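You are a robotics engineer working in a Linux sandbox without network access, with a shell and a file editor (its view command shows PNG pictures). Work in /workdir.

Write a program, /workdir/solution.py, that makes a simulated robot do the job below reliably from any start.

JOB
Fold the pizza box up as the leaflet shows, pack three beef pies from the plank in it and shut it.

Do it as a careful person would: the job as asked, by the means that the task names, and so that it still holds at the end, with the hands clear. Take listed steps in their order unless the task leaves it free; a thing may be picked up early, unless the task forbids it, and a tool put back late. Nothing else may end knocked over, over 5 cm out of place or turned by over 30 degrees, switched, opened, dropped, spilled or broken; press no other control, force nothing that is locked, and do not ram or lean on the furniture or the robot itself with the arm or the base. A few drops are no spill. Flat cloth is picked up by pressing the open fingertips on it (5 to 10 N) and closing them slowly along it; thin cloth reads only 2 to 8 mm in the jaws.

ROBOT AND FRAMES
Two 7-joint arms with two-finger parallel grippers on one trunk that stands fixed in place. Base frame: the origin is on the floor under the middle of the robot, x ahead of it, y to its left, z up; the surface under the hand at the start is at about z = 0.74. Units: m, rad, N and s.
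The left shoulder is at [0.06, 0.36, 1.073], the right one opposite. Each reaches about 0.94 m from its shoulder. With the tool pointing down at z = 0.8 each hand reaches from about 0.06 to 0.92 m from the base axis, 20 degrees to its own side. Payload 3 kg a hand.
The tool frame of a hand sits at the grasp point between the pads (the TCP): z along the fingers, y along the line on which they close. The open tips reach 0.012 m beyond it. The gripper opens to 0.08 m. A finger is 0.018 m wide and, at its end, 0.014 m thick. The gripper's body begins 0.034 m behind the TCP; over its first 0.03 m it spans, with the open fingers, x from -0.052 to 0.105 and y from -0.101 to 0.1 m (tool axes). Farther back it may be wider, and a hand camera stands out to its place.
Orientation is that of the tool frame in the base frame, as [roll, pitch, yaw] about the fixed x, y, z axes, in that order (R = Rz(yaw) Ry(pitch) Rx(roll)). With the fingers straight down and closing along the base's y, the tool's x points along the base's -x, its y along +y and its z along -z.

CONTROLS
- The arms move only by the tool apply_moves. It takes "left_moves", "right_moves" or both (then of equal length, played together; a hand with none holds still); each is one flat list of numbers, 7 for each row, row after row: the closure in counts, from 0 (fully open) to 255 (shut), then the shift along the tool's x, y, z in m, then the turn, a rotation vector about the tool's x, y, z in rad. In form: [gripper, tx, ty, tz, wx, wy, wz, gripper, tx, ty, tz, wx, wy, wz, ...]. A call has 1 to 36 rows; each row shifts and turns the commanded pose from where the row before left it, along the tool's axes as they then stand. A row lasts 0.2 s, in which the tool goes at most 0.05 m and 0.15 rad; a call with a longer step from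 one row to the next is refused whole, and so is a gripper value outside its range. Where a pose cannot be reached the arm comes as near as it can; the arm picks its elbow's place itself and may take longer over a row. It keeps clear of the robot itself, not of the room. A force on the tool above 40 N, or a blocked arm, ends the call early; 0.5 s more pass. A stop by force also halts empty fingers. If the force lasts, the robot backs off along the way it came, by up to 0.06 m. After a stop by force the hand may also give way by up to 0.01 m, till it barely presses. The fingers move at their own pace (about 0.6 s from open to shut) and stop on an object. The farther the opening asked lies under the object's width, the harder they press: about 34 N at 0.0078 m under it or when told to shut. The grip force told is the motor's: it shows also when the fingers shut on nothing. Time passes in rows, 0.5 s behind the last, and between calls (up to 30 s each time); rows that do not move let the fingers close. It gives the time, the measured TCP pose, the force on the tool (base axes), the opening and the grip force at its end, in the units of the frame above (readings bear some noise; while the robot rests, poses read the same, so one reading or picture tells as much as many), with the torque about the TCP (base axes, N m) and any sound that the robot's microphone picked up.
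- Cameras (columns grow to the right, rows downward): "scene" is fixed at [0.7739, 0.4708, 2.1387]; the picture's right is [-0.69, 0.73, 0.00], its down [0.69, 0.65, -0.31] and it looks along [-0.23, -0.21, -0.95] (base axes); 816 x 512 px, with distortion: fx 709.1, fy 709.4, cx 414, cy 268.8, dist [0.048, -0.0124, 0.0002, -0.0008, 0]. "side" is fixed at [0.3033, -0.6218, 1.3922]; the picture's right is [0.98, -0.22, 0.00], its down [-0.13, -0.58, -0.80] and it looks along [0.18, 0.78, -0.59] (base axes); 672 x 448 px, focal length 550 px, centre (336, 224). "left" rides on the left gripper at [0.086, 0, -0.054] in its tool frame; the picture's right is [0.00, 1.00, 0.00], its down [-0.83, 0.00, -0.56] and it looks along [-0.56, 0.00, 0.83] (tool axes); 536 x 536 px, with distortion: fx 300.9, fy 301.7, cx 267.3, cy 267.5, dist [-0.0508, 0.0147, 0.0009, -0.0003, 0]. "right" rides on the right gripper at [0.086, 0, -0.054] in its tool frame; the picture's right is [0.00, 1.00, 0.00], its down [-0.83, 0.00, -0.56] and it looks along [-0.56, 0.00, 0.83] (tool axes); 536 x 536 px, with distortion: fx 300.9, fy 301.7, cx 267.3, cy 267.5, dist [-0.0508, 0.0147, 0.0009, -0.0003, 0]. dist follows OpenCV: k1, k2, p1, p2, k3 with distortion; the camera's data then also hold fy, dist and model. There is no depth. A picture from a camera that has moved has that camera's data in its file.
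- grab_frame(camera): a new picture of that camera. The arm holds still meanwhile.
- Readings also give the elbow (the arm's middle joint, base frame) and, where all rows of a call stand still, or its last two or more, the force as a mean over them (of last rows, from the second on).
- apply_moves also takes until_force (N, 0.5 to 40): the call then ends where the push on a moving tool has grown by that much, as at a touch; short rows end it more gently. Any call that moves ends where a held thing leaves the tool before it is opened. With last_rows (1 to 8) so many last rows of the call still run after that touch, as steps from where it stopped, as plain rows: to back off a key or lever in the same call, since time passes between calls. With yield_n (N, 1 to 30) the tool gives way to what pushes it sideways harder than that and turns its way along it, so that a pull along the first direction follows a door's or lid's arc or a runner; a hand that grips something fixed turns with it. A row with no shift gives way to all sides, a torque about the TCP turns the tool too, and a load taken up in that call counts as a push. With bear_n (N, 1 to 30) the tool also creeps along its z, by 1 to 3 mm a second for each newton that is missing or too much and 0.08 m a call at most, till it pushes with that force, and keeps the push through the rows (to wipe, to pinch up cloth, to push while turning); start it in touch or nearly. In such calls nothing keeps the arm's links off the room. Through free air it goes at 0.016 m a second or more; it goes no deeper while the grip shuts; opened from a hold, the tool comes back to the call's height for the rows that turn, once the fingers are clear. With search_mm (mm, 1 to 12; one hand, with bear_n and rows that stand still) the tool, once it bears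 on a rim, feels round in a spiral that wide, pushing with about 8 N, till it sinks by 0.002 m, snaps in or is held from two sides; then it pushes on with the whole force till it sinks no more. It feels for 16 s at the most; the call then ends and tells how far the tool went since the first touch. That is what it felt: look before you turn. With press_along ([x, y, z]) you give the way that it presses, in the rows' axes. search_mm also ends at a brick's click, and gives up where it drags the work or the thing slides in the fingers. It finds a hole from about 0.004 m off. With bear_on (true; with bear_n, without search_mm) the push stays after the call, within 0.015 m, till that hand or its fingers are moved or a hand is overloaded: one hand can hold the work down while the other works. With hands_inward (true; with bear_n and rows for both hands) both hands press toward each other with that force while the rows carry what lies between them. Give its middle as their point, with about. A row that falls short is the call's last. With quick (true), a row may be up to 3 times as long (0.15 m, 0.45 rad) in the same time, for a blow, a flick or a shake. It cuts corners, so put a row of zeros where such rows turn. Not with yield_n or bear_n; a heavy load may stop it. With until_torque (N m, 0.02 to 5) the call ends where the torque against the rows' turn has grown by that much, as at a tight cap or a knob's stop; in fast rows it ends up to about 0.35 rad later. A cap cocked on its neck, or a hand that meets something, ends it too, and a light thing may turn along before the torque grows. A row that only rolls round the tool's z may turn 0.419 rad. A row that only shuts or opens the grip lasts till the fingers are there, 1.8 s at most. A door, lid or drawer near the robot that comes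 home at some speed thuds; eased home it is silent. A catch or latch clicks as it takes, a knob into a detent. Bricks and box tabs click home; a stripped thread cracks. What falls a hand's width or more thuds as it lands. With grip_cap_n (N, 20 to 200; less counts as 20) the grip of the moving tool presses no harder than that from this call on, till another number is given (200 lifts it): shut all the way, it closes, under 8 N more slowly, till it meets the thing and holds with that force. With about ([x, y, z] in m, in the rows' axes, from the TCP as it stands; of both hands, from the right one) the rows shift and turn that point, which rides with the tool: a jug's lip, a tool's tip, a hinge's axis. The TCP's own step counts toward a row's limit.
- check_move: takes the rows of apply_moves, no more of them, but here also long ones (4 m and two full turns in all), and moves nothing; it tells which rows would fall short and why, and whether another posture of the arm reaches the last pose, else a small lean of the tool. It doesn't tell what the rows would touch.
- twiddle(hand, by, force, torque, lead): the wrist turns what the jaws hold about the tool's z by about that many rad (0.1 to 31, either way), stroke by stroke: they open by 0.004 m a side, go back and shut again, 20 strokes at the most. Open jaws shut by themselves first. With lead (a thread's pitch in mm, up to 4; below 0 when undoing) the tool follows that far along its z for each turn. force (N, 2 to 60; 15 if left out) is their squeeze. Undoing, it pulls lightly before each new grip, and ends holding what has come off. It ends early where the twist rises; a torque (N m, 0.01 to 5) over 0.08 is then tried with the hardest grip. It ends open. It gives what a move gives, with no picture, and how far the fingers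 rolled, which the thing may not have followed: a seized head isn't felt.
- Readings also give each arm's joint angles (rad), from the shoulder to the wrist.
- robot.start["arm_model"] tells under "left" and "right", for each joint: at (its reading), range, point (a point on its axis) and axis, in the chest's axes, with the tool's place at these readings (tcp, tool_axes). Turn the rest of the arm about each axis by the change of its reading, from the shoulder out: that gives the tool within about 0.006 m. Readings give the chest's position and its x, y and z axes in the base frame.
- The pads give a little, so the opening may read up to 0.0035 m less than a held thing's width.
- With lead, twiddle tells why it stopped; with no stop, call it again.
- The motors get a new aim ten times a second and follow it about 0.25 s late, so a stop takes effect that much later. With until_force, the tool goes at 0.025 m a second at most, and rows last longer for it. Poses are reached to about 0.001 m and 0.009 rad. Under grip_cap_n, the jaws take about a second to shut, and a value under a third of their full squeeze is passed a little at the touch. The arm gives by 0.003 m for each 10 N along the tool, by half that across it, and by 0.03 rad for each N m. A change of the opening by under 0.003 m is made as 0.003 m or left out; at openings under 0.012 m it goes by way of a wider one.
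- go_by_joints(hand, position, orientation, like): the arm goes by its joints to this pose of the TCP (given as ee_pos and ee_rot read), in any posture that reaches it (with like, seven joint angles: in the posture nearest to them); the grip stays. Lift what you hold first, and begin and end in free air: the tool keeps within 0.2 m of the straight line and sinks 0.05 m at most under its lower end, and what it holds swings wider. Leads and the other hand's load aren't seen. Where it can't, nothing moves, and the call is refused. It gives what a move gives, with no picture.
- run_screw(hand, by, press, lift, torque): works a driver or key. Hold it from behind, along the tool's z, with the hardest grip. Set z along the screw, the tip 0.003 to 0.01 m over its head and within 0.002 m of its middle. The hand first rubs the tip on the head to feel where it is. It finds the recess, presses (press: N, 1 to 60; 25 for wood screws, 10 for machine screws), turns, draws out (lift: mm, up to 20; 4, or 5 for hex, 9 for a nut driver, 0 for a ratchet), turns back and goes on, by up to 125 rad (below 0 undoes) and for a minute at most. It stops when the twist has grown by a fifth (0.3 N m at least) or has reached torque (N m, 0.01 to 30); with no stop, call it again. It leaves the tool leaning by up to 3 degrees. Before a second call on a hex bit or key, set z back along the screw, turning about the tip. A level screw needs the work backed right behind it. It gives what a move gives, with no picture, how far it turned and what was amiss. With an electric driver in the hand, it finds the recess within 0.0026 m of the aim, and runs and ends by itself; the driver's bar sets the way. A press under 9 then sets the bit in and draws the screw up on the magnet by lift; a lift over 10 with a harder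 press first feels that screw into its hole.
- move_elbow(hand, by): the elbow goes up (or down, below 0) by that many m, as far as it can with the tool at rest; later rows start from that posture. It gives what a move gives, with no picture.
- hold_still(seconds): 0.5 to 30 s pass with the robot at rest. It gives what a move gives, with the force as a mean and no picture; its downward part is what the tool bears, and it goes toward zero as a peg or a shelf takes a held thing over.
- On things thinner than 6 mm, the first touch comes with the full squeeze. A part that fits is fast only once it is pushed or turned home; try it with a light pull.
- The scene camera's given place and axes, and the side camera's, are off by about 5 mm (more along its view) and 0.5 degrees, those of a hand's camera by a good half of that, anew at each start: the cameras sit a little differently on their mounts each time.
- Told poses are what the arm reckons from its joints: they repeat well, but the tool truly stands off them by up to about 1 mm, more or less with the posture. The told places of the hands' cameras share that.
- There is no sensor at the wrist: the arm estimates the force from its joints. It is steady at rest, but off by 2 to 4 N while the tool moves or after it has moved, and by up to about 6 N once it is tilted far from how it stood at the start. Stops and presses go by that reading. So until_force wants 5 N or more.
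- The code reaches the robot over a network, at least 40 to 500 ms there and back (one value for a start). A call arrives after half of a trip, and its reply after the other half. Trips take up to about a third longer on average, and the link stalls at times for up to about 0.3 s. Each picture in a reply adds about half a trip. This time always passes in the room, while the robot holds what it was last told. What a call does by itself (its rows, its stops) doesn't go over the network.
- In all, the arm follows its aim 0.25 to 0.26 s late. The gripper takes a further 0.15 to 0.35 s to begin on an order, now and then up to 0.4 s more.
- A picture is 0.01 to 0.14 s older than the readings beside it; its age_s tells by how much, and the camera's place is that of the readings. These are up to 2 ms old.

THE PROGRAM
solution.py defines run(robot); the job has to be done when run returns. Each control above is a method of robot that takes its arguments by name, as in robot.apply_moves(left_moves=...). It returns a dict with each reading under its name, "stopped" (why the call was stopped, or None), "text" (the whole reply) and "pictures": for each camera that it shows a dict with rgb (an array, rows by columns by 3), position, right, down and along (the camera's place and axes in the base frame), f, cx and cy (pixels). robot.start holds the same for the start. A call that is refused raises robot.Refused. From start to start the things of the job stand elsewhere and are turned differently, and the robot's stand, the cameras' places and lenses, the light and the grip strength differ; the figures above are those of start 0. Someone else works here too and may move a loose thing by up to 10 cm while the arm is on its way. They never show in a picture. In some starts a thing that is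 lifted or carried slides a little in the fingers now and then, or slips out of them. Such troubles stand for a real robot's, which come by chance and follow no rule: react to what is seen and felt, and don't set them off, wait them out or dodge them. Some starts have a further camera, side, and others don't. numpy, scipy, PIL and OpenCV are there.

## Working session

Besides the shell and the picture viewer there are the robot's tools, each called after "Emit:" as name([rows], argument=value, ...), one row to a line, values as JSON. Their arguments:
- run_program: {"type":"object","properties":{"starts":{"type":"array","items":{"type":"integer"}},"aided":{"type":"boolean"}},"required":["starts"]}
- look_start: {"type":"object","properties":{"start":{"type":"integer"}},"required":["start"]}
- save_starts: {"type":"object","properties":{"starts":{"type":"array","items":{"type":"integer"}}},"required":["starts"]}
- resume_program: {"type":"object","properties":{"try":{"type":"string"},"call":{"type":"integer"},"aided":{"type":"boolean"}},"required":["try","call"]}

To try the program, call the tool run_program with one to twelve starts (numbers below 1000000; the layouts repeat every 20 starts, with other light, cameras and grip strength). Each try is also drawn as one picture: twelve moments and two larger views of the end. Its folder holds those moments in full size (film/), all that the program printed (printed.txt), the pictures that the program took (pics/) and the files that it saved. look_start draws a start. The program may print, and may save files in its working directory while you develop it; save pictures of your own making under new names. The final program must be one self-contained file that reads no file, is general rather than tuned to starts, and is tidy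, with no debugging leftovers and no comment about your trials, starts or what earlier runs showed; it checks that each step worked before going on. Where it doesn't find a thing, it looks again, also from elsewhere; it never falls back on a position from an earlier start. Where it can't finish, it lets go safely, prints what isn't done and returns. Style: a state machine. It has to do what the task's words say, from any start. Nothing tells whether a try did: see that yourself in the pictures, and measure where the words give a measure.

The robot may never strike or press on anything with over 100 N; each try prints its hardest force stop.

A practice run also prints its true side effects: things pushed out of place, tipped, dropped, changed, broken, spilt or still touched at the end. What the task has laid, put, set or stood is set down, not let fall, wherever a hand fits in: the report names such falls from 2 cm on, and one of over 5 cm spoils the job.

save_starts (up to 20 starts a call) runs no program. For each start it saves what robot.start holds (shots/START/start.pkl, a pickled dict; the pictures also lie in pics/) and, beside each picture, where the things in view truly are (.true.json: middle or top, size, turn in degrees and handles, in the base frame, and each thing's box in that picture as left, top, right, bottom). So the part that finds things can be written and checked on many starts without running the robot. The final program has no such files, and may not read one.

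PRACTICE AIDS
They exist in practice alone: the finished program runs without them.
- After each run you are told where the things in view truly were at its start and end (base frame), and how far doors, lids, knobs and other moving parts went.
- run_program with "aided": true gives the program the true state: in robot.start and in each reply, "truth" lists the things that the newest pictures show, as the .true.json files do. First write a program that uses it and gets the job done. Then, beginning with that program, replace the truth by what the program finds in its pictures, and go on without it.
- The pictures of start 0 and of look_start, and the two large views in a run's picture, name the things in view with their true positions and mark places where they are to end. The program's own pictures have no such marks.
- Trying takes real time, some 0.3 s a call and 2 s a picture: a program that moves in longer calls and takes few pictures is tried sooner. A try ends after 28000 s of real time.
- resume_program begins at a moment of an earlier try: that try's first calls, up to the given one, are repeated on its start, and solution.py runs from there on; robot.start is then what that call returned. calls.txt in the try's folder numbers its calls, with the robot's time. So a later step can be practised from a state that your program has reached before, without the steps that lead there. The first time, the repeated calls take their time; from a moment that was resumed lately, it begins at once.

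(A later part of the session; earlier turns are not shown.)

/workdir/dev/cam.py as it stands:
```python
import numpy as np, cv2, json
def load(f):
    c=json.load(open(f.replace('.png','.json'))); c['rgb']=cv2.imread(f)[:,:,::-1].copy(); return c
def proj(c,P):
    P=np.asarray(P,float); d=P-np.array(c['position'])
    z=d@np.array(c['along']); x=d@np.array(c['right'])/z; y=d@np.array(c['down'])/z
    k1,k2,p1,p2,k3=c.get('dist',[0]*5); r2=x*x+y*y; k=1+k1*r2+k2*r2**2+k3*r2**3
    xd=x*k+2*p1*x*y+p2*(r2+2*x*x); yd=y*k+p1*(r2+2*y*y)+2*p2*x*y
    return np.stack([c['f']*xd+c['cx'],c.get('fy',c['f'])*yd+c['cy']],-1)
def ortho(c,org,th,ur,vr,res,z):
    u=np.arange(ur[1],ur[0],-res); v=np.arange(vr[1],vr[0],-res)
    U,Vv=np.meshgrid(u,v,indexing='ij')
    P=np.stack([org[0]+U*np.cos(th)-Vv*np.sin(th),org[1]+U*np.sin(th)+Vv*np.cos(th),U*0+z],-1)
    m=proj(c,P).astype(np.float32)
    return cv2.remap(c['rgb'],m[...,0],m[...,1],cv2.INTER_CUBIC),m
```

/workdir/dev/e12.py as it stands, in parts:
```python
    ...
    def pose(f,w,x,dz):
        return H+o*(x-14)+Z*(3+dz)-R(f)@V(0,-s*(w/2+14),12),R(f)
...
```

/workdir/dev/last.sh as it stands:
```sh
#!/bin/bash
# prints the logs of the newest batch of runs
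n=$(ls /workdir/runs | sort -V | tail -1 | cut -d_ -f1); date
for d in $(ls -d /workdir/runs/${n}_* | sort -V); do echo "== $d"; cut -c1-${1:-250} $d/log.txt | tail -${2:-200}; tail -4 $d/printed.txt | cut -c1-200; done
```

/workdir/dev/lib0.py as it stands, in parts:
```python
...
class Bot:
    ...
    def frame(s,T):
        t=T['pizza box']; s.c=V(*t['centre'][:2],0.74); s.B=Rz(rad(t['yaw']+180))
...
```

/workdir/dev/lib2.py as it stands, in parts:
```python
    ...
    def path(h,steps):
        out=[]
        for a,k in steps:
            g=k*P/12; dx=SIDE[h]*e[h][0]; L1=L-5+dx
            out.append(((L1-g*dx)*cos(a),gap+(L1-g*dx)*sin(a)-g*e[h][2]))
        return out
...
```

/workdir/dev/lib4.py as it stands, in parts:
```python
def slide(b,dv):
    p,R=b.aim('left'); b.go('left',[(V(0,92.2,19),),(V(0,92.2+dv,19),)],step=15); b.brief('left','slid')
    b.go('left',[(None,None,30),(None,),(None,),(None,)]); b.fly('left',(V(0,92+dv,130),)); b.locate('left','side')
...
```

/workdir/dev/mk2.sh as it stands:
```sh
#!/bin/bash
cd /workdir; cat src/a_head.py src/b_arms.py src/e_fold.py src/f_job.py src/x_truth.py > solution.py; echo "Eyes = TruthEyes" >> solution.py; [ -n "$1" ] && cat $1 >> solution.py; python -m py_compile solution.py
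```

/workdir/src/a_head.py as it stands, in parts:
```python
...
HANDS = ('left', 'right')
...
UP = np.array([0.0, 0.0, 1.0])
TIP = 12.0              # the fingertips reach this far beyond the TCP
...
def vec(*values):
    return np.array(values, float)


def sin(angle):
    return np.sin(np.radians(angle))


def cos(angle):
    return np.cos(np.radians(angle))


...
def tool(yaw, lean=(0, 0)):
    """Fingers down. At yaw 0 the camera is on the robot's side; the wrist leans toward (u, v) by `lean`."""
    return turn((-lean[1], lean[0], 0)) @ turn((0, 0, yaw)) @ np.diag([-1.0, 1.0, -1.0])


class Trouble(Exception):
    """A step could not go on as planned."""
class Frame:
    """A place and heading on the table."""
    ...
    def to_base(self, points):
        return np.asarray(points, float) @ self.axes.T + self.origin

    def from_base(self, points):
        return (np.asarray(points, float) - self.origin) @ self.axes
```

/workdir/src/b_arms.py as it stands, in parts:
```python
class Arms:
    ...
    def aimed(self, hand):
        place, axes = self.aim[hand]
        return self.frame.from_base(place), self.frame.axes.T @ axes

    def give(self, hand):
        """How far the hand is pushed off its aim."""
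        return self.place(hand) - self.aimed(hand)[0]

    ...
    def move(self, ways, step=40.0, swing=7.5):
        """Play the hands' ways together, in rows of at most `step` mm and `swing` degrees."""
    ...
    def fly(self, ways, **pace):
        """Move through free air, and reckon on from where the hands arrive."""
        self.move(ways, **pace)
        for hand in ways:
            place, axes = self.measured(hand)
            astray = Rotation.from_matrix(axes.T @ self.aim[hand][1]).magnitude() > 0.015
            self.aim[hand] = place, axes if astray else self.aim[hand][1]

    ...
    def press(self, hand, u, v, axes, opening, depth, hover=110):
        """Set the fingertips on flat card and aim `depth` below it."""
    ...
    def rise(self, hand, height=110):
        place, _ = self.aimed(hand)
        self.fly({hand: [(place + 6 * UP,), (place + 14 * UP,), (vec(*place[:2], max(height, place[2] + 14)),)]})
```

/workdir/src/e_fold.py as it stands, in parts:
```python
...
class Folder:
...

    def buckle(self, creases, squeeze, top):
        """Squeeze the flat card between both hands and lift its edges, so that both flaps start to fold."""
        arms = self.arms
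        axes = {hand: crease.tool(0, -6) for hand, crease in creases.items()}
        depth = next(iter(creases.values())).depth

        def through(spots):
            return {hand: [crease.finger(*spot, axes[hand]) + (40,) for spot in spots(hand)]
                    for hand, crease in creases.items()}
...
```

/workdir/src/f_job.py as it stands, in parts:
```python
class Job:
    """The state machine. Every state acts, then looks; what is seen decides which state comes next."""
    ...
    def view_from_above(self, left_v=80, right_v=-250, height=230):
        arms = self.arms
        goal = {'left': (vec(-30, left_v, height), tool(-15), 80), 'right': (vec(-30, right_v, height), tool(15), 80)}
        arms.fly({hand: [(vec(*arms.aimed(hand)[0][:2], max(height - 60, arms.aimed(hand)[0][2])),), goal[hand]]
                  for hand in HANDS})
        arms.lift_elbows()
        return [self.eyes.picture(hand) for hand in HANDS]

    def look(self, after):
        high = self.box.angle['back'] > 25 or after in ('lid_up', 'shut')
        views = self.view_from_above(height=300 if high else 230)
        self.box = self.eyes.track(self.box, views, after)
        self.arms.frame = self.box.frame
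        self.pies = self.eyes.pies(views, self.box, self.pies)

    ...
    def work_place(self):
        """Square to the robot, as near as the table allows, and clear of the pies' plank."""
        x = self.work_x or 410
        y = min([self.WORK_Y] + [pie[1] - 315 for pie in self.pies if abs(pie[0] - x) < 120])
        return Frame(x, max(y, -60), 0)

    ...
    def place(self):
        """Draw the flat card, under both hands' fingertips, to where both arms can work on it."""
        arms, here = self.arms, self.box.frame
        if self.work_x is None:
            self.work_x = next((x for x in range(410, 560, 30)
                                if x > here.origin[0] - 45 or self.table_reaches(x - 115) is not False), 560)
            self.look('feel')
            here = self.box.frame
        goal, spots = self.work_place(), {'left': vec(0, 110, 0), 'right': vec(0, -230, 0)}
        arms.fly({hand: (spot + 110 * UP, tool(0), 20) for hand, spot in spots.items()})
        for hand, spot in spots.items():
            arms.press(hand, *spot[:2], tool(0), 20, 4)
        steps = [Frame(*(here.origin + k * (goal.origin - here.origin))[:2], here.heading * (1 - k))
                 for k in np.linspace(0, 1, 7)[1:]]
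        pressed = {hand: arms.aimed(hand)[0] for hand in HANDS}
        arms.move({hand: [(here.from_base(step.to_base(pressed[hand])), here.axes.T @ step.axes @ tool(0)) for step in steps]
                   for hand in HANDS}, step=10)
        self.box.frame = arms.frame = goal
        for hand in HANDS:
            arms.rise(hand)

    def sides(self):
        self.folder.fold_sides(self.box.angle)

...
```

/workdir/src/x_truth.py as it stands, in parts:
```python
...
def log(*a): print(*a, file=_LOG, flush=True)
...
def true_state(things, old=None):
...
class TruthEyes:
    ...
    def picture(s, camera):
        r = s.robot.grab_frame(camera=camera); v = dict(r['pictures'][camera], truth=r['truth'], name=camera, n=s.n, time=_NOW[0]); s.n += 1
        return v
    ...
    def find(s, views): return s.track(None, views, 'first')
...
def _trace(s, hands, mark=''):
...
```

Emit:
run_program(starts=[15], aided=true)

```text
start 15: the program ran to its end; ended at 71 s after 56 calls; force stops 3, the hardest at 40 N; side effects: none; picture: runs/050_start15/film.png
truly, at the start (base frame, m): pizza box middle [0.387, 0.09, 0.741], turned -175.0 degrees; beef pie middle [0.513, 0.53, 0.766], turned -144.0 degrees; pizza box inside top [0.388, 0.088, 0.743], turned -175.0 degrees; beef pie middle [0.378, 0.388, 0.766], turned 136.0 degrees; beef pie middle [0.436, 0.467, 0.766], turned 176.0 degrees; plank middle [0.441, 0.463, 0.746], turned -44.0 degrees; pizza box left side middle [0.503, 0.101, 0.741], turned to 0.0 degrees (shut 90.0, open 0.0); pizza box left back ear middle [0.513, -0.019, 0.741], turned to 0.0 degrees (shut 90.0, open 0.0); pizza box left front ear middle [0.491, 0.222, 0.741], turned to -0.0 degrees (shut 90.0, open 0.0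); pizza box back wall middle [0.398, -0.03, 0.741], turned to -0.0 degrees (shut 90.0, open 0.0); pizza box front wall middle [0.376, 0.21, 0.741], turned to -0.0 degrees (shut 90.0, open 0.0); pizza box wall top middle [0.374, 0.238, 0.741], turned to -0.0 degrees (shut 90.0, open 0.0); pizza box inner wall middle [0.371, 0.264, 0.741], turned to 0.0 degrees (shut 90.0, open 0.0); box leaflet middle [0.692, -0.086, 0.873], turned -95.0 degrees; pizza box right side middle [0.272, 0.079, 0.741], turned to 0.0 degrees (shut 90.0, open 0.0); pizza box left lid wing middle [0.515, -0.139, 0.741], turned to 0.0 degrees (shut 90.0, open 0.0)
truly, at the end (base frame, m): pizza box middle [0.391, 0.08, 0.742], turned -175.0 degrees; beef pie middle [0.513, 0.53, 0.766], turned -144.0 degrees; pizza box inside top [0.391, 0.078, 0.743], turned -175.0 degrees; beef pie middle [0.378, 0.388, 0.766], turned 136.0 degrees; beef pie middle [0.436, 0.467, 0.766], turned 176.0 degrees; pizza box lid middle [0.412, -0.156, 0.741], turned to 0.0 degrees (shut 90.0, open 0.0); pizza box front wall middle [0.379, 0.2, 0.741], turned to 0.0 degrees (shut 90.0, open 0.0); pizza box wall top middle [0.377, 0.227, 0.742], turned to 0.4 degrees (shut 90.0, open 0.0); pizza box inner wall middle [0.374, 0.254, 0.742], turned to -0.0 degrees (shut 90.0, open 0.0); pizza box right lid wing middle [0.307, -0.169, 0.742], turned to 0.1 degrees (shut 90.0, open 0.0); pizza box left lid wing middle [0.518, -0.149, 0.742], turned to 0.1 degrees (shut 90.0, open 0.0); pizza box back wall middle [0.402, -0.041, 0.742], turned to -0.0 degrees (shut 90.0, open 0.0); pizza box right front ear middle [0.264, 0.191, 0.742], turned to 0.1 degrees (shut 90.0, open 0.0); pizza box lid flap middle [0.423,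 -0.266, 0.742], turned to 0.1 degrees (shut 90.0, open 0.0); pizza box left front ear middle [0.494, 0.212, 0.742], turned to 0.1 degrees (shut 90.0, open 0.0); pizza box right back ear middle [0.287, -0.051, 0.742], turned to -0.0 degrees (shut 90.0, open 0.0)
truly, parts that move: pizza box left side turns from 90 (shut) to 0 (open) degrees: 0 at the start, 0 to 0 on the way, 0 at the end; pizza box left back ear turns from 90 (shut) to 0 (open) degrees: 0 at the start, 0 to 0 on the way, -0 at the end; pizza box left front ear turns from 90 (shut) to 0 (open) degrees: -0 at the start, -0 to 0.1 on the way, 0.1 at the end; pizza box back wall turns from 90 (shut) to 0 (open) degrees: -0 at the start, -0.1 to -0 on the way, -0 at the end; pizza box front wall turns from 90 (shut) to 0 (open) degrees: -0 at the start, -0 to -0 on the way, 0 at the end; pizza box wall top turns from 90 (shut) to 0 (open) degrees: -0 at the start, -0 to 0.4 on the way, 0.4 at the end; pizza box inner wall turns from 90 (shut) to 0 (open) degrees: 0 at the start, 0 to 0 on the way, -0 at the end; pizza box right side turns from 90 (shut) to 0 (open) degrees: 0 at the start, 0 to 0 on the way, 0 at the end
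place: stopped in row 2 (left hand): the force on the tool passed its limit at 40 N (the readings are from after the stop); the commanded pose is now the measured one
place: stopped in row 2 (left hand): the force on the tool passed its limit at 40 N (the readings are from after the stop); the commanded pose is now the measured one
place: stopped in row 2 (left hand): the force on the tool passed its limit at 40 N (the readings are from after the stop); the commanded pose is now the measured one
```

```bash
cd /workdir && dev/last.sh; cat runs/050_start15/trace.txt | cut -c1-220
```

```text
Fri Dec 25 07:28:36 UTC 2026
== /workdir/runs/050_start15
first         t=3 box 387 90 5.2 
calib         t=16 box 387 90 5.2 
find          t=19 box 387 90 5.2 
feel          t=21 box 387 90 5.2 
STOP 30 place l[1 108 15] e[0 0 0] F[0 2 1] w20 r[ 1 -231 15] e[0 0 0] F[-0 -1 -0] w20 elb 26 4 
    stopped in row 2 (left hand): the force on the tool passed its limit at 40 N (the readings are from after the 
  TROUBLE stopped in row 2 (left hand): the force on the tool passed its limit at 40 N (th
place         t=38 box 388 86 5.2 
STOP 47 place l[0 109 15] e[0 0 0] F[2 2 2] w20 r[ 0 -231 15] e[0 0 0] F[-1 -1 -1] w20 elb 34 1 
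    stopped in row 2 (left hand): the force on the tool passed its limit at 40 N (the readings are from after the 
  TROUBLE stopped in row 2 (left hand): the force on the tool passed its limit at 40 N (th
place         t=55 box 389 84 5.3 
STOP 65 place l[0 107 15] e[0 0 0] F[1 1 5] w20 r[ 0 -233 15] e[0 0 0] F[-1 -1 0] w20 elb 24 0 
    stopped in row 2 (left hand): the force on the tool passed its limit at 40 N (the readings are from after the 
  TROUBLE stopped in row 2 (left hand): the force on the tool passed its limit at 40 N (th
place: stopped in row 2 (left hand): the force on the tool passed its limit at 40 N (the readings are from after the stop); the commanded pose is now the measured one
place: stopped in row 2 (left hand): the force on the tool passed its limit at 40 N (the readings are from after the stop); the commanded pose is now the measured one
place: stopped in row 2 (left hand): the force on the tool passed its limit at 40 N (the readings are from after the stop); the commanded pose is now the measured one
3 view_from_above/find l[-30 161 260] e[0.2 0.6 0.1] F[0 2 0] w80 r[-30 -160 259] e[0 0 -0.6] F[0 1 -1] w80 elb -37 -1 
6 find l[0 120 200] e[0.5 -0.3 0.3] F[1 1 0] w80 r[-1 -260 201] e[-0.6 -0.1 1 ] F[-0 2 0] w80 elb -24 -2 
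11 find l[-20 150 170] e[-0.4 0.1 0.2] F[2 2 0] w80 r[ 0 -240 199] e[0.5 0.3 -1.1] F[-1 -1 1] w80 elb -81 -10 
16 find l[-30 79 280] e[-0.4 -0.7 -0.4] F[0 1 -1] w80 r[-20 -251 171] e[-0 -1 0.6] F[-0 0 -0] w80 elb -86 2 
19 view_from_above/look l[-30 81 230] e[-0.2 0.6 0.2] F[1 2 0] w80 r[-30 -250 229] e[0.2 0.4 -0.7] F[1 0 -1] w80 elb -75 -8 
21 view_from_above/look l[-30 80 230] e[0.5 0.3 -0.3] F[2 2 1] w80 r[-30 -250 230] e[0.5 0.1 0.3] F[-1 1 -0] w80 elb -51 -8 
23 place l[-1 110 110] e[-1 0.1 0.5] F[1 2 1] w20 r[-2 -230 110] e[-1.6 0.2 -0.4] F[-0 0 1] w20 elb -9 1 
25 press/place l[0 111 18] e[0.1 0.9 -0.2] F[1 0 -0] w20 elb 26 1 
26 press/place l[0 111 15] e[0.2 0.5 4.4] F[-3 3 14] w20 elb 26 1 
28 press/place r[ 1 -230 18] e[0.6 -0 -0.4] F[0 -0 -0] w20 elb 26 2 
29 press/place r[ 1 -230 15] e[0.6 -0 4.2] F[-3 -2 10] w20 elb 26 3 
STOP 30 place l[1 108 15] e[0 0 0] F[0 2 1] w20 r[ 1 -231 15] e[0 0 0] F[-0 -1 -0] w20 elb 26 4 
31 grip/let_go l[1 109 15] e[0.1 1.2 0 ] F[1 2 1] w40 elb 25 3 
33 rise/let_go l[2 109 85] e[0.7 1.3 -0.5] F[2 1 -1] w40 elb 10 3 
35 grip/let_go r[ 1 -231 15] e[-0.2 0 0.1] F[0 -0 -0] w40 elb 9 2 
36 rise/let_go r[ 1 -231 85] e[-0.6 -0.1 -0.6] F[1 -1 -1] w40 elb 9 2 
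38 view_from_above/look l[-31 80 230] e[-0.9 -0.1 0.1] F[1 3 -0] w80 r[-30 -250 230] e[0.3 -0.5 -0.2] F[-0 0 0] w80 elb -62 -6 
40 place l[1 110 110] e[0.6 -0 -0.3] F[0 1 0] w20 r[ 1 -230 110] e[0.5 0.2 -0.2] F[1 -1 0] w20 elb -9 0 
42 press/place l[-0 110 19] e[-0.3 -0.4 1 ] F[1 2 1] w20 elb 34 1 
43 press/place l[-0 110 15] e[-0.3 -0.3 4.1] F[1 4 14] w20 elb 34 1 
45 press/place r[-1 -229 18] e[-0.5 0.8 0.3] F[-1 0 0] w20 elb 34 2 
46 press/place r[-0 -230 15] e[-0 -0.2 4.1] F[-3 -1 10] w20 elb 34 2 
STOP 47 place l[0 109 15] e[0 0 0] F[2 2 2] w20 r[ 0 -231 15] e[0 0 0] F[-1 -1 -1] w20 elb 34 1 
48 grip/let_go l[-0 109 15] e[-0.6 -0.2 0.1] F[2 2 -0] w40 elb 34 2 
50 rise/let_go l[0 110 85] e[0.2 0.4 -0.7] F[1 1 -1] w40 elb 13 1 
52 grip/let_go r[ 0 -231 15] e[-0.2 0 -0.1] F[-0 -0 -0] w40 elb 12 2 
53 rise/let_go r[-0 -232 85] e[-0.7 -1 -0.4] F[-1 1 -1] w40 elb 13 2 
55 view_from_above/look l[-31 79 231] e[-1 -0.6 0.8] F[2 2 -1] w80 r[-30 -251 230] e[0.3 -0.7 -0.4] F[0 0 -0] w80 elb -75 -6 
58 place l[-0 110 110] e[-0.3 0.4 -0.1] F[1 1 -0] w20 r[ 0 -229 110] e[0.5 0.9 -0.3] F[1 0 0] w20 elb -8 1 
60 press/place l[1 110 18] e[0.5 -0.4 0.2] F[0 1 -1] w20 elb 25 -0 
61 press/place l[-0 110 15] e[-0.3 0.4 4.3] F[-2 3 12] w20 elb 24 -0 
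62 press/place r[-0 -230 19] e[-0.2 0.3 0.8] F[-0 -0 0] w20 elb 24 -1 
64 press/place r[-0 -230 15] e[-0.2 0.1 4.2] F[-5 -0 11] w20 elb 24 0 
STOP 65 place l[0 107 15] e[0 0 0] F[1 1 5] w20 r[ 0 -233 15] e[0 0 0] F[-1 -1 0] w20 elb 24 0 
66 grip/let_go l[0 107 15] e[0 0.1 0.1] F[1 0 -0] w40 elb 24 1 
68 rise/let_go l[-0 108 85] e[-0.3 0.6 0 ] F[2 3 0] w40 elb 9 1 
70 grip/let_go r[ 0 -233 15] e[-0.1 0.1 -0.1] F[-1 -0 -1] w40 elb 9 1 
71 rise/let_go r[-0 -234 84] e[-0.6 -0.6 -1 ] F[-0 -0 0] w40 elb 9 0 
```

```bash
cd /workdir && grep -n -i -A22 "def drag\|def slide\|def place" dev/lib*.py | head -90; grep -l -i "drag" dev/*.py; sed -n 30,45p runs/050_start15/calls.txt | cut -c1-400
```

```text
dev/lib4.py:1:def slide(b,dv):
dev/lib4.py-2-    p,R=b.aim('left'); b.go('left',[(V(0,92.2,19),),(V(0,92.2+dv,19),)],step=15); b.brief('left','slid')
dev/lib4.py-3-    b.go('left',[(None,None,30),(None,),(None,),(None,)]); b.fly('left',(V(0,92+dv,130),)); b.locate('left','side')
dev/lib4.py-4-def lift_edge(b,h,H,o,yaw,L,top=48,d=6,gap=0.8,w=20,lean=4):
dev/lib4.py-5-    o=V(*o,0); H=V(*H,0); R=ori(yaw,-lean*o[:2]); off=V(-9*np.sign((R.T@o)[0]),0,12)
dev/lib4.py-6-    T=lambda x,z: H+o*x+Z*z-R@off
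dev/lib4.py-7-    b.fly(h,[(T(L+6,80),R,w),(T(L+5,6),),(T(L+5,3),)]); b.go(h,[(T(L+5,2.5),)]*2); bias=b.at(h)-T(L+5,2.5)
dev/lib4.py-8-    go=lambda way: b.go(h,[(T(x,z)-bias,) for x,z in way])
dev/lib4.py-9-    go([(L+4,gap)]*2); b.brief(h,'  down')
dev/lib4.py-10-    go([(L+1,gap),(L-1,gap),(L-3,gap),(L-d+1,gap+0.5),(L-d,gap+2.5)]); b.brief(h,'  preload')
dev/lib4.py-11-    go([((L-d)*cos(a),gap+(L-d)*sin(a)) for a in np.linspace(7,top,9)]); b.brief(h,'  top')
dev/lib4.py-12-    go([(L*cos(top),L*sin(top)),(L*cos(top-15)+3,L*sin(top-15)),(L+6,12),(L+6,12)]); b.brief(h,'  rest')
dev/lib4.py-13-def bend(b,h,H,o,yaw,L,a0,top,wait,lean=0,parts=3):
dev/lib4.py-14-    o=V(*o,0); H=V(*H,0); R=ori(yaw,lean*o[:2]); off=V(-9*np.sign((R.T@o)[0]),0,12)
dev/lib4.py-15-    T=lambda x,z: H+o*x+Z*z-R@off
dev/lib4.py-16-    x,z=flap_point(L,a0)
dev/lib4.py-17-    b.fly(h,[(T(L+6,z+1),R),(T(x+3,z),)])
dev/lib4.py-18-    for part in np.array_split(np.linspace(a0,top,int((top-a0)/8)+1),parts):
dev/lib4.py-19-        b.go(h,[(T(*flap_point(L,a,np.interp(a,[a0,a0+14,90],[1,3,3]))),) for a in part]); b.brief(h,'  bend %.0f'%part[-1])
dev/lib4.py-20-    if wait: b.last=b.r.hold_still(seconds=wait)
dev/lib4.py-21-    rest=0.6*top-4
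dev/lib4.py-22-    way=[T(*flap_point(L,a,-3)) for a in np.arange(top,rest-25,-15)]; p=way[-1]+4*o
dev/lib4.py-23-    b.fly(h,[(q,) for q in way]+[(p,),(V(*p[:2],70),)]); b.brief(h,'  rest')
dev/lib4.py
30 38.1 s apply_moves
31 38.2 s grab_frame
32 38.4 s grab_frame
33 40.0 s apply_moves
34 41.6 s apply_moves
35 43.0 s apply_moves
36 44.6 s apply_moves
37 45.8 s apply_moves
38 46.7 s apply_moves
39 48.5 s apply_moves
40 49.9 s apply_moves
41 51.7 s apply_moves
42 53.1 s apply_moves
43 55.0 s apply_moves
44 56.0 s move_elbow
45 56.1 s grab_frame
```

```bash
cd /workdir && cat > dev/x1.py <<'E'
def run(robot):
    job = Job(robot); arms = job.arms; eyes = job.eyes
    arms.frame = Frame(480, 40, 0)
    job.box = eyes.find(job.view_from_above(160, -160, 260)); arms.frame = job.box.frame
    spots = {'left': vec(0, 110, 0), 'right': vec(0, -230, 0)}
    def where():
        st = true_state(eyes.picture('left')['truth']+eyes.picture('right')['truth'], eyes.state); return '%s %.1f' % (arms.frame.from_base(st.frame.origin), st.frame.heading-arms.frame.heading)
    for name, depth, d, yaw, op in (('a', 2, (0,-1), 0, 20), ('b', 2, (0,1), 0, 20), ('c', 2, (1,0), 0, 20), ('d', 2, (0,-1), 0, 0)):
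        arms.fly({hand: (spot + 60 * UP, tool(yaw), op) for hand, spot in spots.items()})
        for hand, spot in spots.items(): arms.press(hand, *spot[:2], tool(yaw), op, depth, hover=60)
        log(name, _trace(arms, HANDS))
        try:
            for k in range(4):
                arms.move({h: (arms.aimed(h)[0]+8*vec(*d,0),) for h in HANDS}, step=4)
                log('  ', _trace(arms, HANDS))
        except Trouble as t: pass
        for h in HANDS: arms.rise(h, 60)
        log(where())
        job.look('x')
E
dev/mk2.sh dev/x1.py
```

```text
(no output)
```

Emit:
run_program(starts=[15], aided=true)

```text
start 15: the program ran to its end; ended at 68 s after 66 calls; force stops 2, the hardest at 40 N; side effects: none; picture: runs/051_start15/film.png
truly, at the start (base frame, m): pizza box middle [0.387, 0.09, 0.741], turned -175.0 degrees; beef pie middle [0.513, 0.53, 0.766], turned -144.0 degrees; pizza box inside top [0.388, 0.088, 0.743], turned -175.0 degrees; beef pie middle [0.378, 0.388, 0.766], turned 136.0 degrees; beef pie middle [0.436, 0.467, 0.766], turned 176.0 degrees; plank middle [0.441, 0.463, 0.746], turned -44.0 degrees; pizza box left side middle [0.503, 0.101, 0.741], turned to 0.0 degrees (shut 90.0, open 0.0); pizza box left back ear middle [0.513, -0.019, 0.741], turned to 0.0 degrees (shut 90.0, open 0.0); pizza box left front ear middle [0.491, 0.222, 0.741], turned to -0.0 degrees (shut 90.0, open 0.0); pizza box back wall middle [0.398, -0.03, 0.741], turned to -0.0 degrees (shut 90.0, open 0.0); pizza box front wall middle [0.376, 0.21, 0.741], turned to -0.0 degrees (shut 90.0, open 0.0); pizza box wall top middle [0.374, 0.238, 0.741], turned to -0.0 degrees (shut 90.0, open 0.0); pizza box inner wall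 middle [0.371, 0.264, 0.741], turned to 0.0 degrees (shut 90.0, open 0.0); box leaflet middle [0.692, -0.086, 0.873], turned -95.0 degrees; pizza box right side middle [0.272, 0.079, 0.741], turned to 0.0 degrees (shut 90.0, open 0.0); pizza box left lid wing middle [0.515, -0.139, 0.741], turned to 0.0 degrees (shut 90.0, open 0.0)
truly, at the end (base frame, m): pizza box middle [0.398, 0.066, 0.741], turned -174.0 degrees; beef pie middle [0.513, 0.53, 0.766], turned -144.0 degrees; pizza box inside top [0.399, 0.065, 0.743], turned -174.0 degrees; beef pie middle [0.378, 0.388, 0.766], turned 136.0 degrees; beef pie middle [0.436, 0.467, 0.766], turned 176.0 degrees; pizza box lid middle [0.421, -0.169, 0.741], turned to 0.0 degrees (shut 90.0, open 0.0); pizza box front wall middle [0.387, 0.187, 0.742], turned to 0.0 degrees (shut 90.0, open 0.0); pizza box wall top middle [0.384, 0.214, 0.742], turned to 0.3 degrees (shut 90.0, open 0.0); pizza box right lid wing middle [0.316, -0.182, 0.742], turned to 0.1 degrees (shut 90.0, open 0.0); pizza box inner wall middle [0.382, 0.241, 0.742], turned to -0.0 degrees (shut 90.0, open 0.0); pizza box right front ear middle [0.272, 0.177, 0.742], turned to 0.0 degrees (shut 90.0, open 0.0); pizza box back wall middle [0.41, -0.054, 0.741], turned to -0.0 degrees (shut 90.0, open 0.0); pizza box lid flap middle [0.432, -0.279, 0.742], turned to 0.1 degrees (shut 90.0, open 0.0); pizza box right side middle [0.283, 0.055, 0.742], turned to 0.0 degrees (shut 90.0, open 0.0); pizza box right back ear middle [0.295, -0.064, 0.742], turned to 0.0 degrees (shut 90.0, open 0.0); pizza box left lid wing middle [0.527, -0.162, 0.742], turned to 0.2 degrees (shut 90.0, open 0.0)
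truly, parts that move: pizza box left side turns from 90 (shut) to 0 (open) degrees: 0 at the start, 0 to 0 on the way, 0 at the end; pizza box left back ear turns from 90 (shut) to 0 (open) degrees: 0 at the start, 0 to 0 on the way, 0 at the end; pizza box left front ear turns from 90 (shut) to 0 (open) degrees: -0 at the start, -0 to -0 on the way, 0 at the end; pizza box back wall turns from 90 (shut) to 0 (open) degrees: -0 at the start, -0.1 to -0 on the way, -0 at the end; pizza box front wall turns from 90 (shut) to 0 (open) degrees: -0 at the start, -0 to 0.1 on the way, 0 at the end; pizza box wall top turns from 90 (shut) to 0 (open) degrees: -0 at the start, -0 to 0.3 on the way, 0.3 at the end; pizza box inner wall turns from 90 (shut) to 0 (open) degrees: 0 at the start, 0 to 0 on the way, -0 at the end; pizza box right side turns from 90 (shut) to 0 (open) degrees: 0 at the start, 0 to 0 on the way, 0 at the end
```

```bash
cd /workdir && dev/last.sh
```

```text
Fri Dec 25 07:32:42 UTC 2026
== /workdir/runs/051_start15
first         t=3 box 387 90 5.2 
a 11 l[-0 110 15] e[-0 -0.1 2.3] F[1 4 7] w20 r[ 0 -230 15] e[0.2 0 2.2] F[-2 -2 6] w20 elb 33 1 
   12 l[-1 103 15] e[-0.8 0.8 2.2] F[0 5 6] w20 r[ 0 -237 15] e[0.4 1.1 2.2] F[-0 2 4] w20 elb 34 -0 
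   13 l[-0 94 15] e[-0 0.4 2.2] F[1 8 7] w20 r[ 0 -245 15] e[0.5 0.6 2.3] F[-0 3 4] w20 elb 35 0 
   14 l[-0 87 15] e[-0.2 0.7 2.2] F[0 5 7] w20 r[-1 -253 15] e[-0.6 1.2 2.1] F[-1 3 8] w20 elb 35 -1 
   15 l[-0 79 15] e[-0 0.9 2.4] F[-1 5 7] w20 r[ 0 -261 15] e[0.1 1.3 2.2] F[-1 3 7] w20 elb 36 -1 
[  1.8 -20.9   0. ] 0.1
x             t=21 box 391 69 5.3 
b 28 l[0 110 15] e[0.2 -0.3 2.3] F[1 4 4] w20 r[ 0 -229 15] e[0.1 0.7 2.3] F[-2 -2 6] w20 elb 30 3 
   29 l[0 118 15] e[0 -0.5 2.2] F[0 -0 6] w20 r[ 1 -222 15] e[1.1 -0.1 2 ] F[0 -2 5] w20 elb 30 3 
   30 l[-1 125 15] e[-0.7 -1.1 2.3] F[1 -1 7] w20 r[ 0 -214 15] e[0.3 -0.1 2.2] F[-1 -3 5] w20 elb 29 3 
   31 l[-0 133 15] e[-0 -0.9 2.2] F[2 -1 6] w20 r[ 0 -206 15] e[0.4 -0.3 2.1] F[-3 -4 6] w20 elb 28 4 
   32 l[0 142 15] e[0.1 -0.3 2.3] F[3 -1 7] w20 r[ 0 -198 15] e[0.4 -0.4 2.4] F[1 -4 5] w20 elb 27 3 
[ 1.6 18.7  0. ] -0.0
x             t=37 box 391 88 5.3 
c 44 l[0 110 15] e[0.4 -0 2.4] F[-0 2 6] w20 r[ 1 -230 15] e[0.5 0.3 2.3] F[-3 -2 7] w20 elb 39 9 
STOP 44 l[2 110 16] e[0 0 0] F[-0 1 0] w20 r[ 2 -230 16] e[0 0 0] F[-0 1 -0] w20 elb 39 9 
    stopped in row 2 (left hand): the force on the tool passed its limit at 40 N (the readings are from after the 
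[2.4 0.5 0. ] 0.3
x             t=49 box 393 89 5.6 
d 58 l[-1 110 15] e[-0.6 0.2 2.2] F[1 4 7] w0 r[ 1 -230 15] e[0.7 -0 2.2] F[-2 -2 6] w0 elb 31 9 
   59 l[1 103 15] e[0.5 1.2 2.2] F[2 5 7] w0 r[ 1 -237 15] e[1 1.2 2.1] F[-2 2 6] w0 elb 32 9 
   60 l[-0 95 15] e[-0.5 0.7 2.3] F[-0 5 7] w0 r[ 1 -245 15] e[0.7 0.9 2.1] F[-1 3 5] w0 elb 32 8 
   61 l[-0 87 15] e[-0.3 0.9 2.3] F[2 4 7] w0 r[ 1 -254 15] e[0.7 -0.1 2.1] F[-2 3 6] w0 elb 33 8 
STOP 62 l[0 85 15] e[0 0 0] F[3 0 -0] w9 r[ 0 -256 15] e[0 0 0] F[0 0 0] w0 elb 34 8 
    stopped in row 2 (left hand): the force on the tool passed its limit at 40 N (the readings are from after the 
[  2.8 -23.3   0. ] -0.0
x             t=67 box 398 66 5.6 
```

```bash
cd /workdir && cat dev/maps.py | head -40; python - <<'E'
import sys; sys.path.insert(0,'dev')
import json,glob,numpy as np
def truth(s):
    T={}
    for f in sorted(glob.glob(f'shots/{s}/**/*.true.json',recursive=True)):
        d=json.load(open(f)); d=d if isinstance(d,list) else d.get('things',d)
        for t in d: T.setdefault((t['name'],tuple(np.round(t.get('centre',[0,0,0]),2))),t)
    return list(T.values())
for s in range(20):
    T=truth(s); b=[t for t in T if t['name']=='pizza box'][0]; th=np.radians(b['yaw']+180); c=np.array(b['centre'][:2]); R=np.array([[np.cos(th),-np.sin(th)],[np.sin(th),np.cos(th)]])
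    o=f"{s}: {c*1000} {(b['yaw']+360)%360-180:.0f} "
    for t in T:
        if t['name'].startswith('pizza') or t['name']=='beef pie': continue
        o+=f" | {t['name']} {np.round((np.array(t['centre'][:2])-c)@R*1000)} yaw {t['yaw']-b['yaw']:.0f} size {t.get('size')}"
    print(o)
E
```

```text
import sys; sys.path.insert(0,'dev')
import json,glob,numpy as np,cv2
from cam import *
from PIL import Image
def truth(s):
    T={}; pies=[]
    for f in glob.glob(f'shots/{s}/pics/*.true.json'):
        for t in json.load(open(f))['things']:
            if t['name']=='beef pie':
                if all(np.linalg.norm(np.array(t['centre'])-p)>.01 for p in pies): pies.append(np.array(t['centre']))
            else: T[t['name']]=t
    return T,pies
if __name__=='__main__':
    ims=[]
    for s in range(20):
        T,pies=truth(s); c=load(glob.glob(f'shots/{s}/pics/*scene.png')[0])
        im,m=ortho(c,(0,0),0,(0.1,1.2),(-0.8,0.8),0.004,0.74); im=np.ascontiguousarray(im)
        P=lambda x,y:(int((0.8-y)/0.004),int((1.2-x)/0.004))
        for x in(.2,.4,.6,.8,1.0): cv2.line(im,P(x,.8),P(x,.77),(255,255,0),1)
        for y in(-.6,-.3,0,.3,.6): cv2.line(im,P(.1,y),P(.13,y),(255,255,0),1)
        b=T['pizza box']; th=np.radians(b['yaw']+180); R=np.array([[np.cos(th),-np.sin(th)],[np.sin(th),np.cos(th)]])
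        O=np.array([(139,152),(92,152),(92,199),(-92,199),(-92,152),(-139,152),(-139,-148),(-125,-195),(-125,-305),(-75,-365),(75,-365),(125,-305),(125,-195),(139,-148)])/1000@R.T+b['centre'][:2]
        cv2.polylines(im,[np.array([P(*p) for p in O])],True,(0,255,0),1)
        for p in pies: cv2.circle(im,P(*p[:2]),7,(255,0,0),1)
        cv2.putText(im,str(s),(4,16),0,.6,(255,255,0),2); ims.append(im)
        L=T.get('box leaflet',{}); pl=T.get('plank',{})
        print(s,b['centre'][:2],round((b['yaw']+360)%360-180),'plank',pl.get('centre',[0,0])[:2],pl.get('yaw'),'leaf',L.get('centre'),L.get('yaw'),L.get('size'),[n for n in T if not n.startswith(('pizza','plank','box leaf'))])
    Image.fromarray(np.vstack([np.hstack(ims[i:i+4]) for i in range(0,20,4)])).save('pics/maps.png')
0: [433. 145.] 23  | box leaflet [ 263. -252.] yaw 67 size [0.42, 0.193, 0.265]
1: [531. 166.] 8 
2: [652. 174.] -6  | plank [-154.  432.] yaw -268 size [0.12, 0.3, 0.012]
3: [437.  67.] 7  | plank [ 92. 289.] yaw 247 size [0.12, 0.3, 0.012]
4: [448.  72.] 0  | box leaflet [ 282. -133.] yaw -266 size [0.42, 0.193, 0.265] | plank [112. 263.] yaw -103 size [0.12, 0.3, 0.012]
5: [467.   4.] -21  | plank [-124.  308.] yaw -247 size [0.12, 0.3, 0.012] | box leaflet [365. 132.] yaw -233 size [0.42, 0.193, 0.265]
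6: [437. 114.] -6  | plank [  3. 386.] yaw -68 size [0.12, 0.3, 0.012]
7: [418. -62.] 13  | box leaflet [366. -62.] yaw 74 size [0.42, 0.193, 0.265] | plank [179. 404.] yaw 331 size [0.12, 0.3, 0.012]
8: [439.  30.] 16  | plank [175. 301.] yaw 13 size [0.12, 0.3, 0.012]
9: [415.  -4.] 8  | plank [168. 313.] yaw 90 size [0.12, 0.3, 0.012]
10: [606. 196.] -9  | plank [-73. 301.] yaw -85 size [0.12, 0.3, 0.012]
11: [670.  62.] -38 
12: [437.  41.] -11  | plank [-60. 376.] yaw -100 size [0.12, 0.3, 0.012] | box leaflet [328.  44.] yaw -261 size [0.42, 0.193, 0.265]
13: [462. -12.] 3  | plank [ -5. 343.] yaw 257 size [0.12, 0.3, 0.012]
14: [496.  24.] -28  | box leaflet [281. 114.] yaw -246 size [0.42, 0.193, 0.265] | plank [-147.  368.] yaw -175 size [0.12, 0.3, 0.012]
15: [387.  90.] 5  | plank [ 86. 367.] yaw 131 size [0.12, 0.3, 0.012] | box leaflet [ 288. -202.] yaw 80 size [0.42, 0.193, 0.265]
16: [423.  32.] 7  | plank [ 63. 384.] yaw 0 size [0.12, 0.3, 0.012]
17: [484.   5.] 2  | box leaflet [260. -59.] yaw 96 size [0.42, 0.193, 0.265] | plank [-23. 301.] yaw 77 size [0.12, 0.3, 0.012]
18: [498.  61.] -25  | plank [-113.  385.] yaw -258 size [0.12, 0.3, 0.012]
19: [415. -19.] -3  | box leaflet [433.  61.] yaw -264 size [0.42, 0.193, 0.265] | plank [ 78. 322.] yaw -114 size [0.12, 0.3, 0.012]
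```

```bash
cd /workdir && cat dev/cam.py; ls runs/050_start15/pics | head -30; python - <<'E'
import pickle
D=pickle.load(open('runs/050_start15/data.pkl','rb'))
for d in D: print(d['tag'],d['pose'],[(v['name'],v['n']) for v in d['views']])
v=D[0]['views'][0]; print({k:x for k,x in v.items() if k!='truth'}); print(v['truth'][0]); print([t for t in v['truth'] if 'ear' in t['name']][:1])
E
```

```text
import numpy as np, cv2, json
def load(f):
    c=json.load(open(f.replace('.png','.json'))); c['rgb']=cv2.imread(f)[:,:,::-1].copy(); return c
def proj(c,P):
    P=np.asarray(P,float); d=P-np.array(c['position'])
    z=d@np.array(c['along']); x=d@np.array(c['right'])/z; y=d@np.array(c['down'])/z
    k1,k2,p1,p2,k3=c.get('dist',[0]*5); r2=x*x+y*y; k=1+k1*r2+k2*r2**2+k3*r2**3
    xd=x*k+2*p1*x*y+p2*(r2+2*x*x); yd=y*k+p1*(r2+2*y*y)+2*p2*x*y
    return np.stack([c['f']*xd+c['cx'],c.get('fy',c['f'])*yd+c['cy']],-1)
def ortho(c,org,th,ur,vr,res,z):
    u=np.arange(ur[1],ur[0],-res); v=np.arange(vr[1],vr[0],-res)
    U,Vv=np.meshgrid(u,v,indexing='ij')
    P=np.stack([org[0]+U*np.cos(th)-Vv*np.sin(th),org[1]+U*np.sin(th)+Vv*np.cos(th),U*0+z],-1)
    m=proj(c,P).astype(np.float32)
    return cv2.remap(c['rgb'],m[...,0],m[...,1],cv2.INTER_CUBIC),m
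000_left.json
000_left.png
000_right.json
000_right.png
000_scene.json
000_scene.png
000_side.json
000_side.png
002_left.json
002_left.png
003_right.json
003_right.png
006_left.json
006_left.png
007_right.json
007_right.png
010_left.json
010_left.png
011_right.json
011_right.png
013_left.json
013_left.png
014_right.json
014_right.png
018_left.json
018_left.png
019_right.json
019_right.png
021_left.json
021_left.png
first (np.float64(387.34900111433944), np.float64(90.12079209923706), np.float64(5.2352514472427965)) [('left', 0), ('right', 1)]
calib (np.float64(387.32343053479656), np.float64(90.16357300698279), np.float64(5.224651966558559)) [('left', 0), ('right', 1), ('left', 2), ('right', 3), ('left', 4), ('right', 5), ('left', 6), ('right', 7)]
find (np.float64(387.386436760361), np.float64(90.2254900158347), np.float64(5.220985890387469)) [('left', 8), ('right', 9)]
feel (np.float64(387.386436760361), np.float64(90.2254900158347), np.float64(5.220985890387469)) [('left', 10), ('right', 11)]
place (np.float64(388.3820288410859), np.float64(85.6005135629829), np.float64(5.2231131096206)) [('left', 12), ('right', 13)]
place (np.float64(388.922562528587), np.float64(83.85093316764156), np.float64(5.263875657751819)) [('left', 14), ('right', 15)]
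{'position': array([0.3669, 0.2237, 1.0544]), 'right': array([ 0.2596,  0.9657, -0.0015]), 'down': array([ 0.7998, -0.2141,  0.5608]), 'along': array([ 0.5413, -0.1468, -0.8279]), 'f': 300.9, 'cx': 267.3, 'cy': 267.5, 'fy': 301.7, 'dist': array([-0.0508,  0.0147,  0.0009, -0.0003,  0.    ]), 'model': 'radial', 'age_s': 0.05, 'name': 'left', 'n': 0, 'time': 3.2}
{'name': 'pizza box', 'centre': [0.387, 0.09, 0.741], 'size': [0.183, 0.193, 0.003], 'yaw': -175.0, 'tilt': 0, 'foot_top_z': [0.74, 0.743]}
[{'name': 'pizza box left front ear', 'centre': [0.491, 0.222, 0.741], 'handles': [[0.479, 0.244, 0.741]], 'moves': 'turns', 'axis': [1.0, 0.09, 0.0], 'pivot': [0.495, 0.193, 0.741], 'now': -0.0, 'shut_open': [90.0, 0.0]}]
```

```bash
cd /workdir && python - <<'E'
import sys; sys.path.insert(0,'dev')
from cam import *
import pickle
D=pickle.load(open('runs/050_start15/data.pkl','rb')); x,y,th=D[1]['pose']
ims=[]
for f,vr in (('006_left',(0.06,0.22)),('007_right',(-0.39,-0.23)),('010_left',(0.06,0.22)),('011_right',(-0.23,-0.07))):
    c=load(f'runs/050_start15/pics/{f}.png')
    im,m=ortho(c,(x/1000,y/1000),np.radians(th),(-0.16,0.16),vr,0.0004,0.743); im=np.ascontiguousarray(im)
    for u in range(-150,160,10):
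        for v in range(int(vr[0]*1000),int(vr[1]*1000),10):
            cv2.circle(im,(int((vr[1]*1000-v)/0.4),int((160-u)/0.4)),2 if u%50==0 and v%50==0 else 1,(255,0,0) if u%50==0 and v%50==0 else (0,0,255),-1)
    ims.append(im[:800,:400])
cv2.imwrite('pics/o1.png',np.hstack(ims)[:,:,::-1])
E
```

```text
(no output)
```

View /workdir/pics/o1.png

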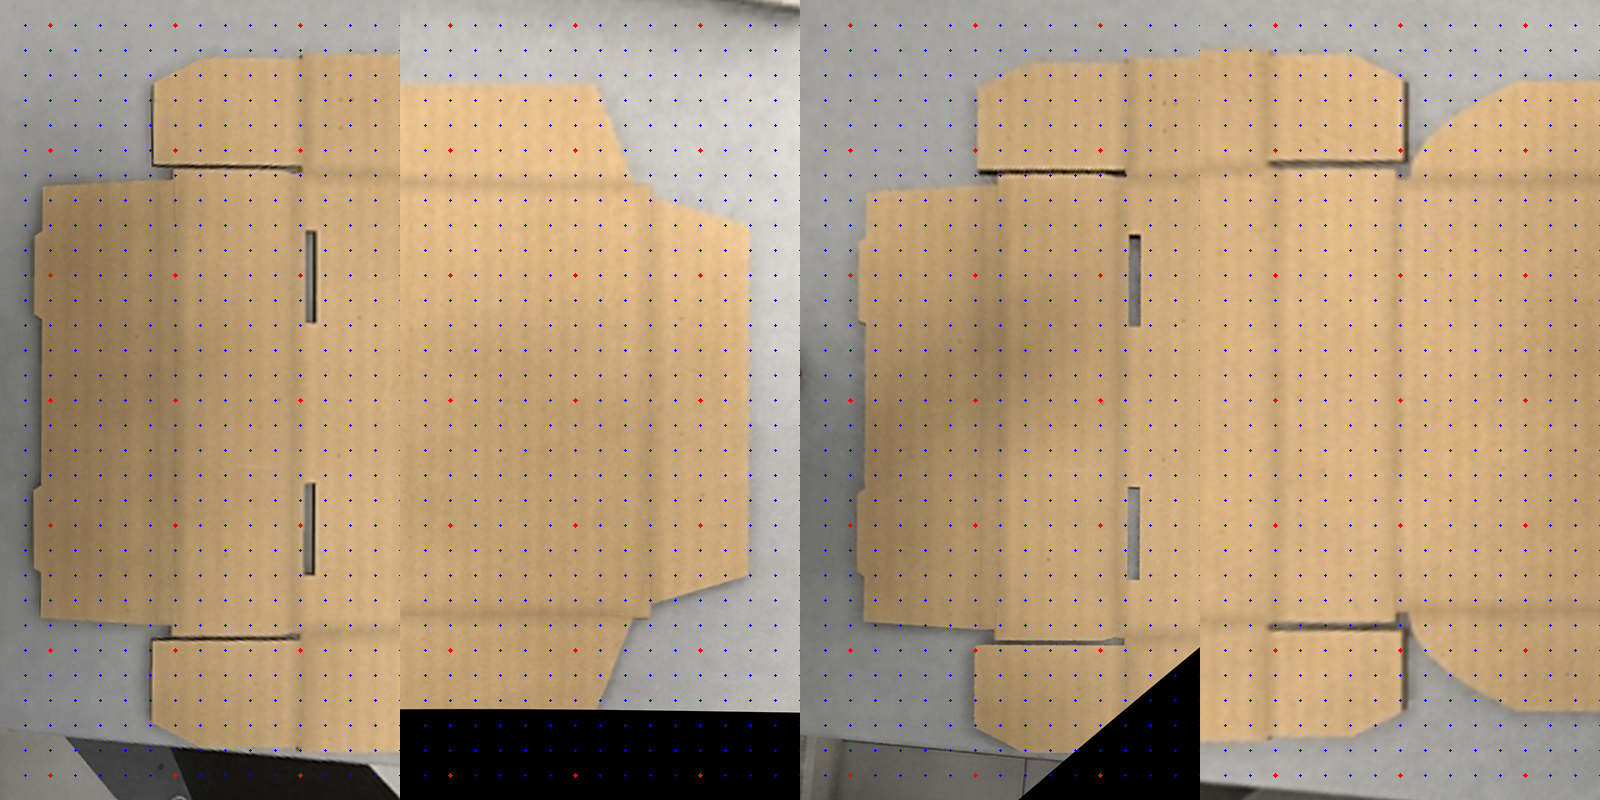

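```bash
cd /workdir && python - <<'E'
s=open('src/f_job.py').read()
a=s.index("        goal, spots = self.work_place()"); b=s.index("    def sides(self)")
s=s[:a]+'''        self.box.frame = self.folder.slide(self.work_place())

'''+s[b:]
s=s.replace('''"""Draw the flat card, under both hands' fingertips, to where both arms can work on it."""''','''"""Slide the flat card to where both arms can work on it."""''')
s=s.replace("        arms, here = self.arms, self.box.frame\n        if self.work_x is None:","        if self.work_x is None:")
s=s.replace("if x > here.origin[0] - 45 or","if x > self.box.frame.origin[0] - 45 or").replace("            self.look('feel')\n            here = self.box.frame\n","            self.look('feel')\n")
open('src/f_job.py','w').write(s)
s=open('src/e_fold.py').read()
s=s.replace('''    def buckle(self''','''    def slide(self, goal):
        """Cage two opposite corners of the flat card between the fingertips and slide it to `goal`."""
        arms, here = self.arms, self.arms.frame
        cage = {'left': (vec(97.5, 166.5, 0), vec(0.7, 0.7, 0), tool(0), 0),
                'right': (vec(-68, -362.2, 0), vec(-0.6, -0.8, 0), tool(53), 36)}

        def around(clear, height, frame=here):
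            return {hand: (here.from_base(frame.to_base(spot + clear * outward + (TIP + height) * UP)),
                           here.axes.T @ frame.axes @ axes, opening) for hand, (spot, outward, axes, opening) in cage.items()}

        def through(poses):
            return {hand: [pose[hand] for pose in poses] for hand in HANDS}

        arms.fly(through([around(10, 100), around(10, 9), around(10, 4), around(10, 4)]))
        arms.move(through([around(10, 0.6)] * 2))
        if max(arms.give(hand)[2] for hand in HANDS) > 1.7:
            raise Trouble('a finger came down on the card')
        frames = [Frame(*(here.origin + k * (goal.origin - here.origin))[:2], here.heading + k * (goal.heading - here.heading))
                  for k in np.linspace(0, 1, 7)]
        arms.move(through([around(4, 1)] + [around(0, 1, frame) for frame in frames] + [around(8, 1, goal)]), step=12)
        arms.fly(through([around(10, 8, goal), around(10, 100, goal)]))
        arms.frame = goal
        return goal

    def buckle(self''')
open('src/e_fold.py','w').write(s)
E
dev/mk2.sh
```

```text
(no output)
```

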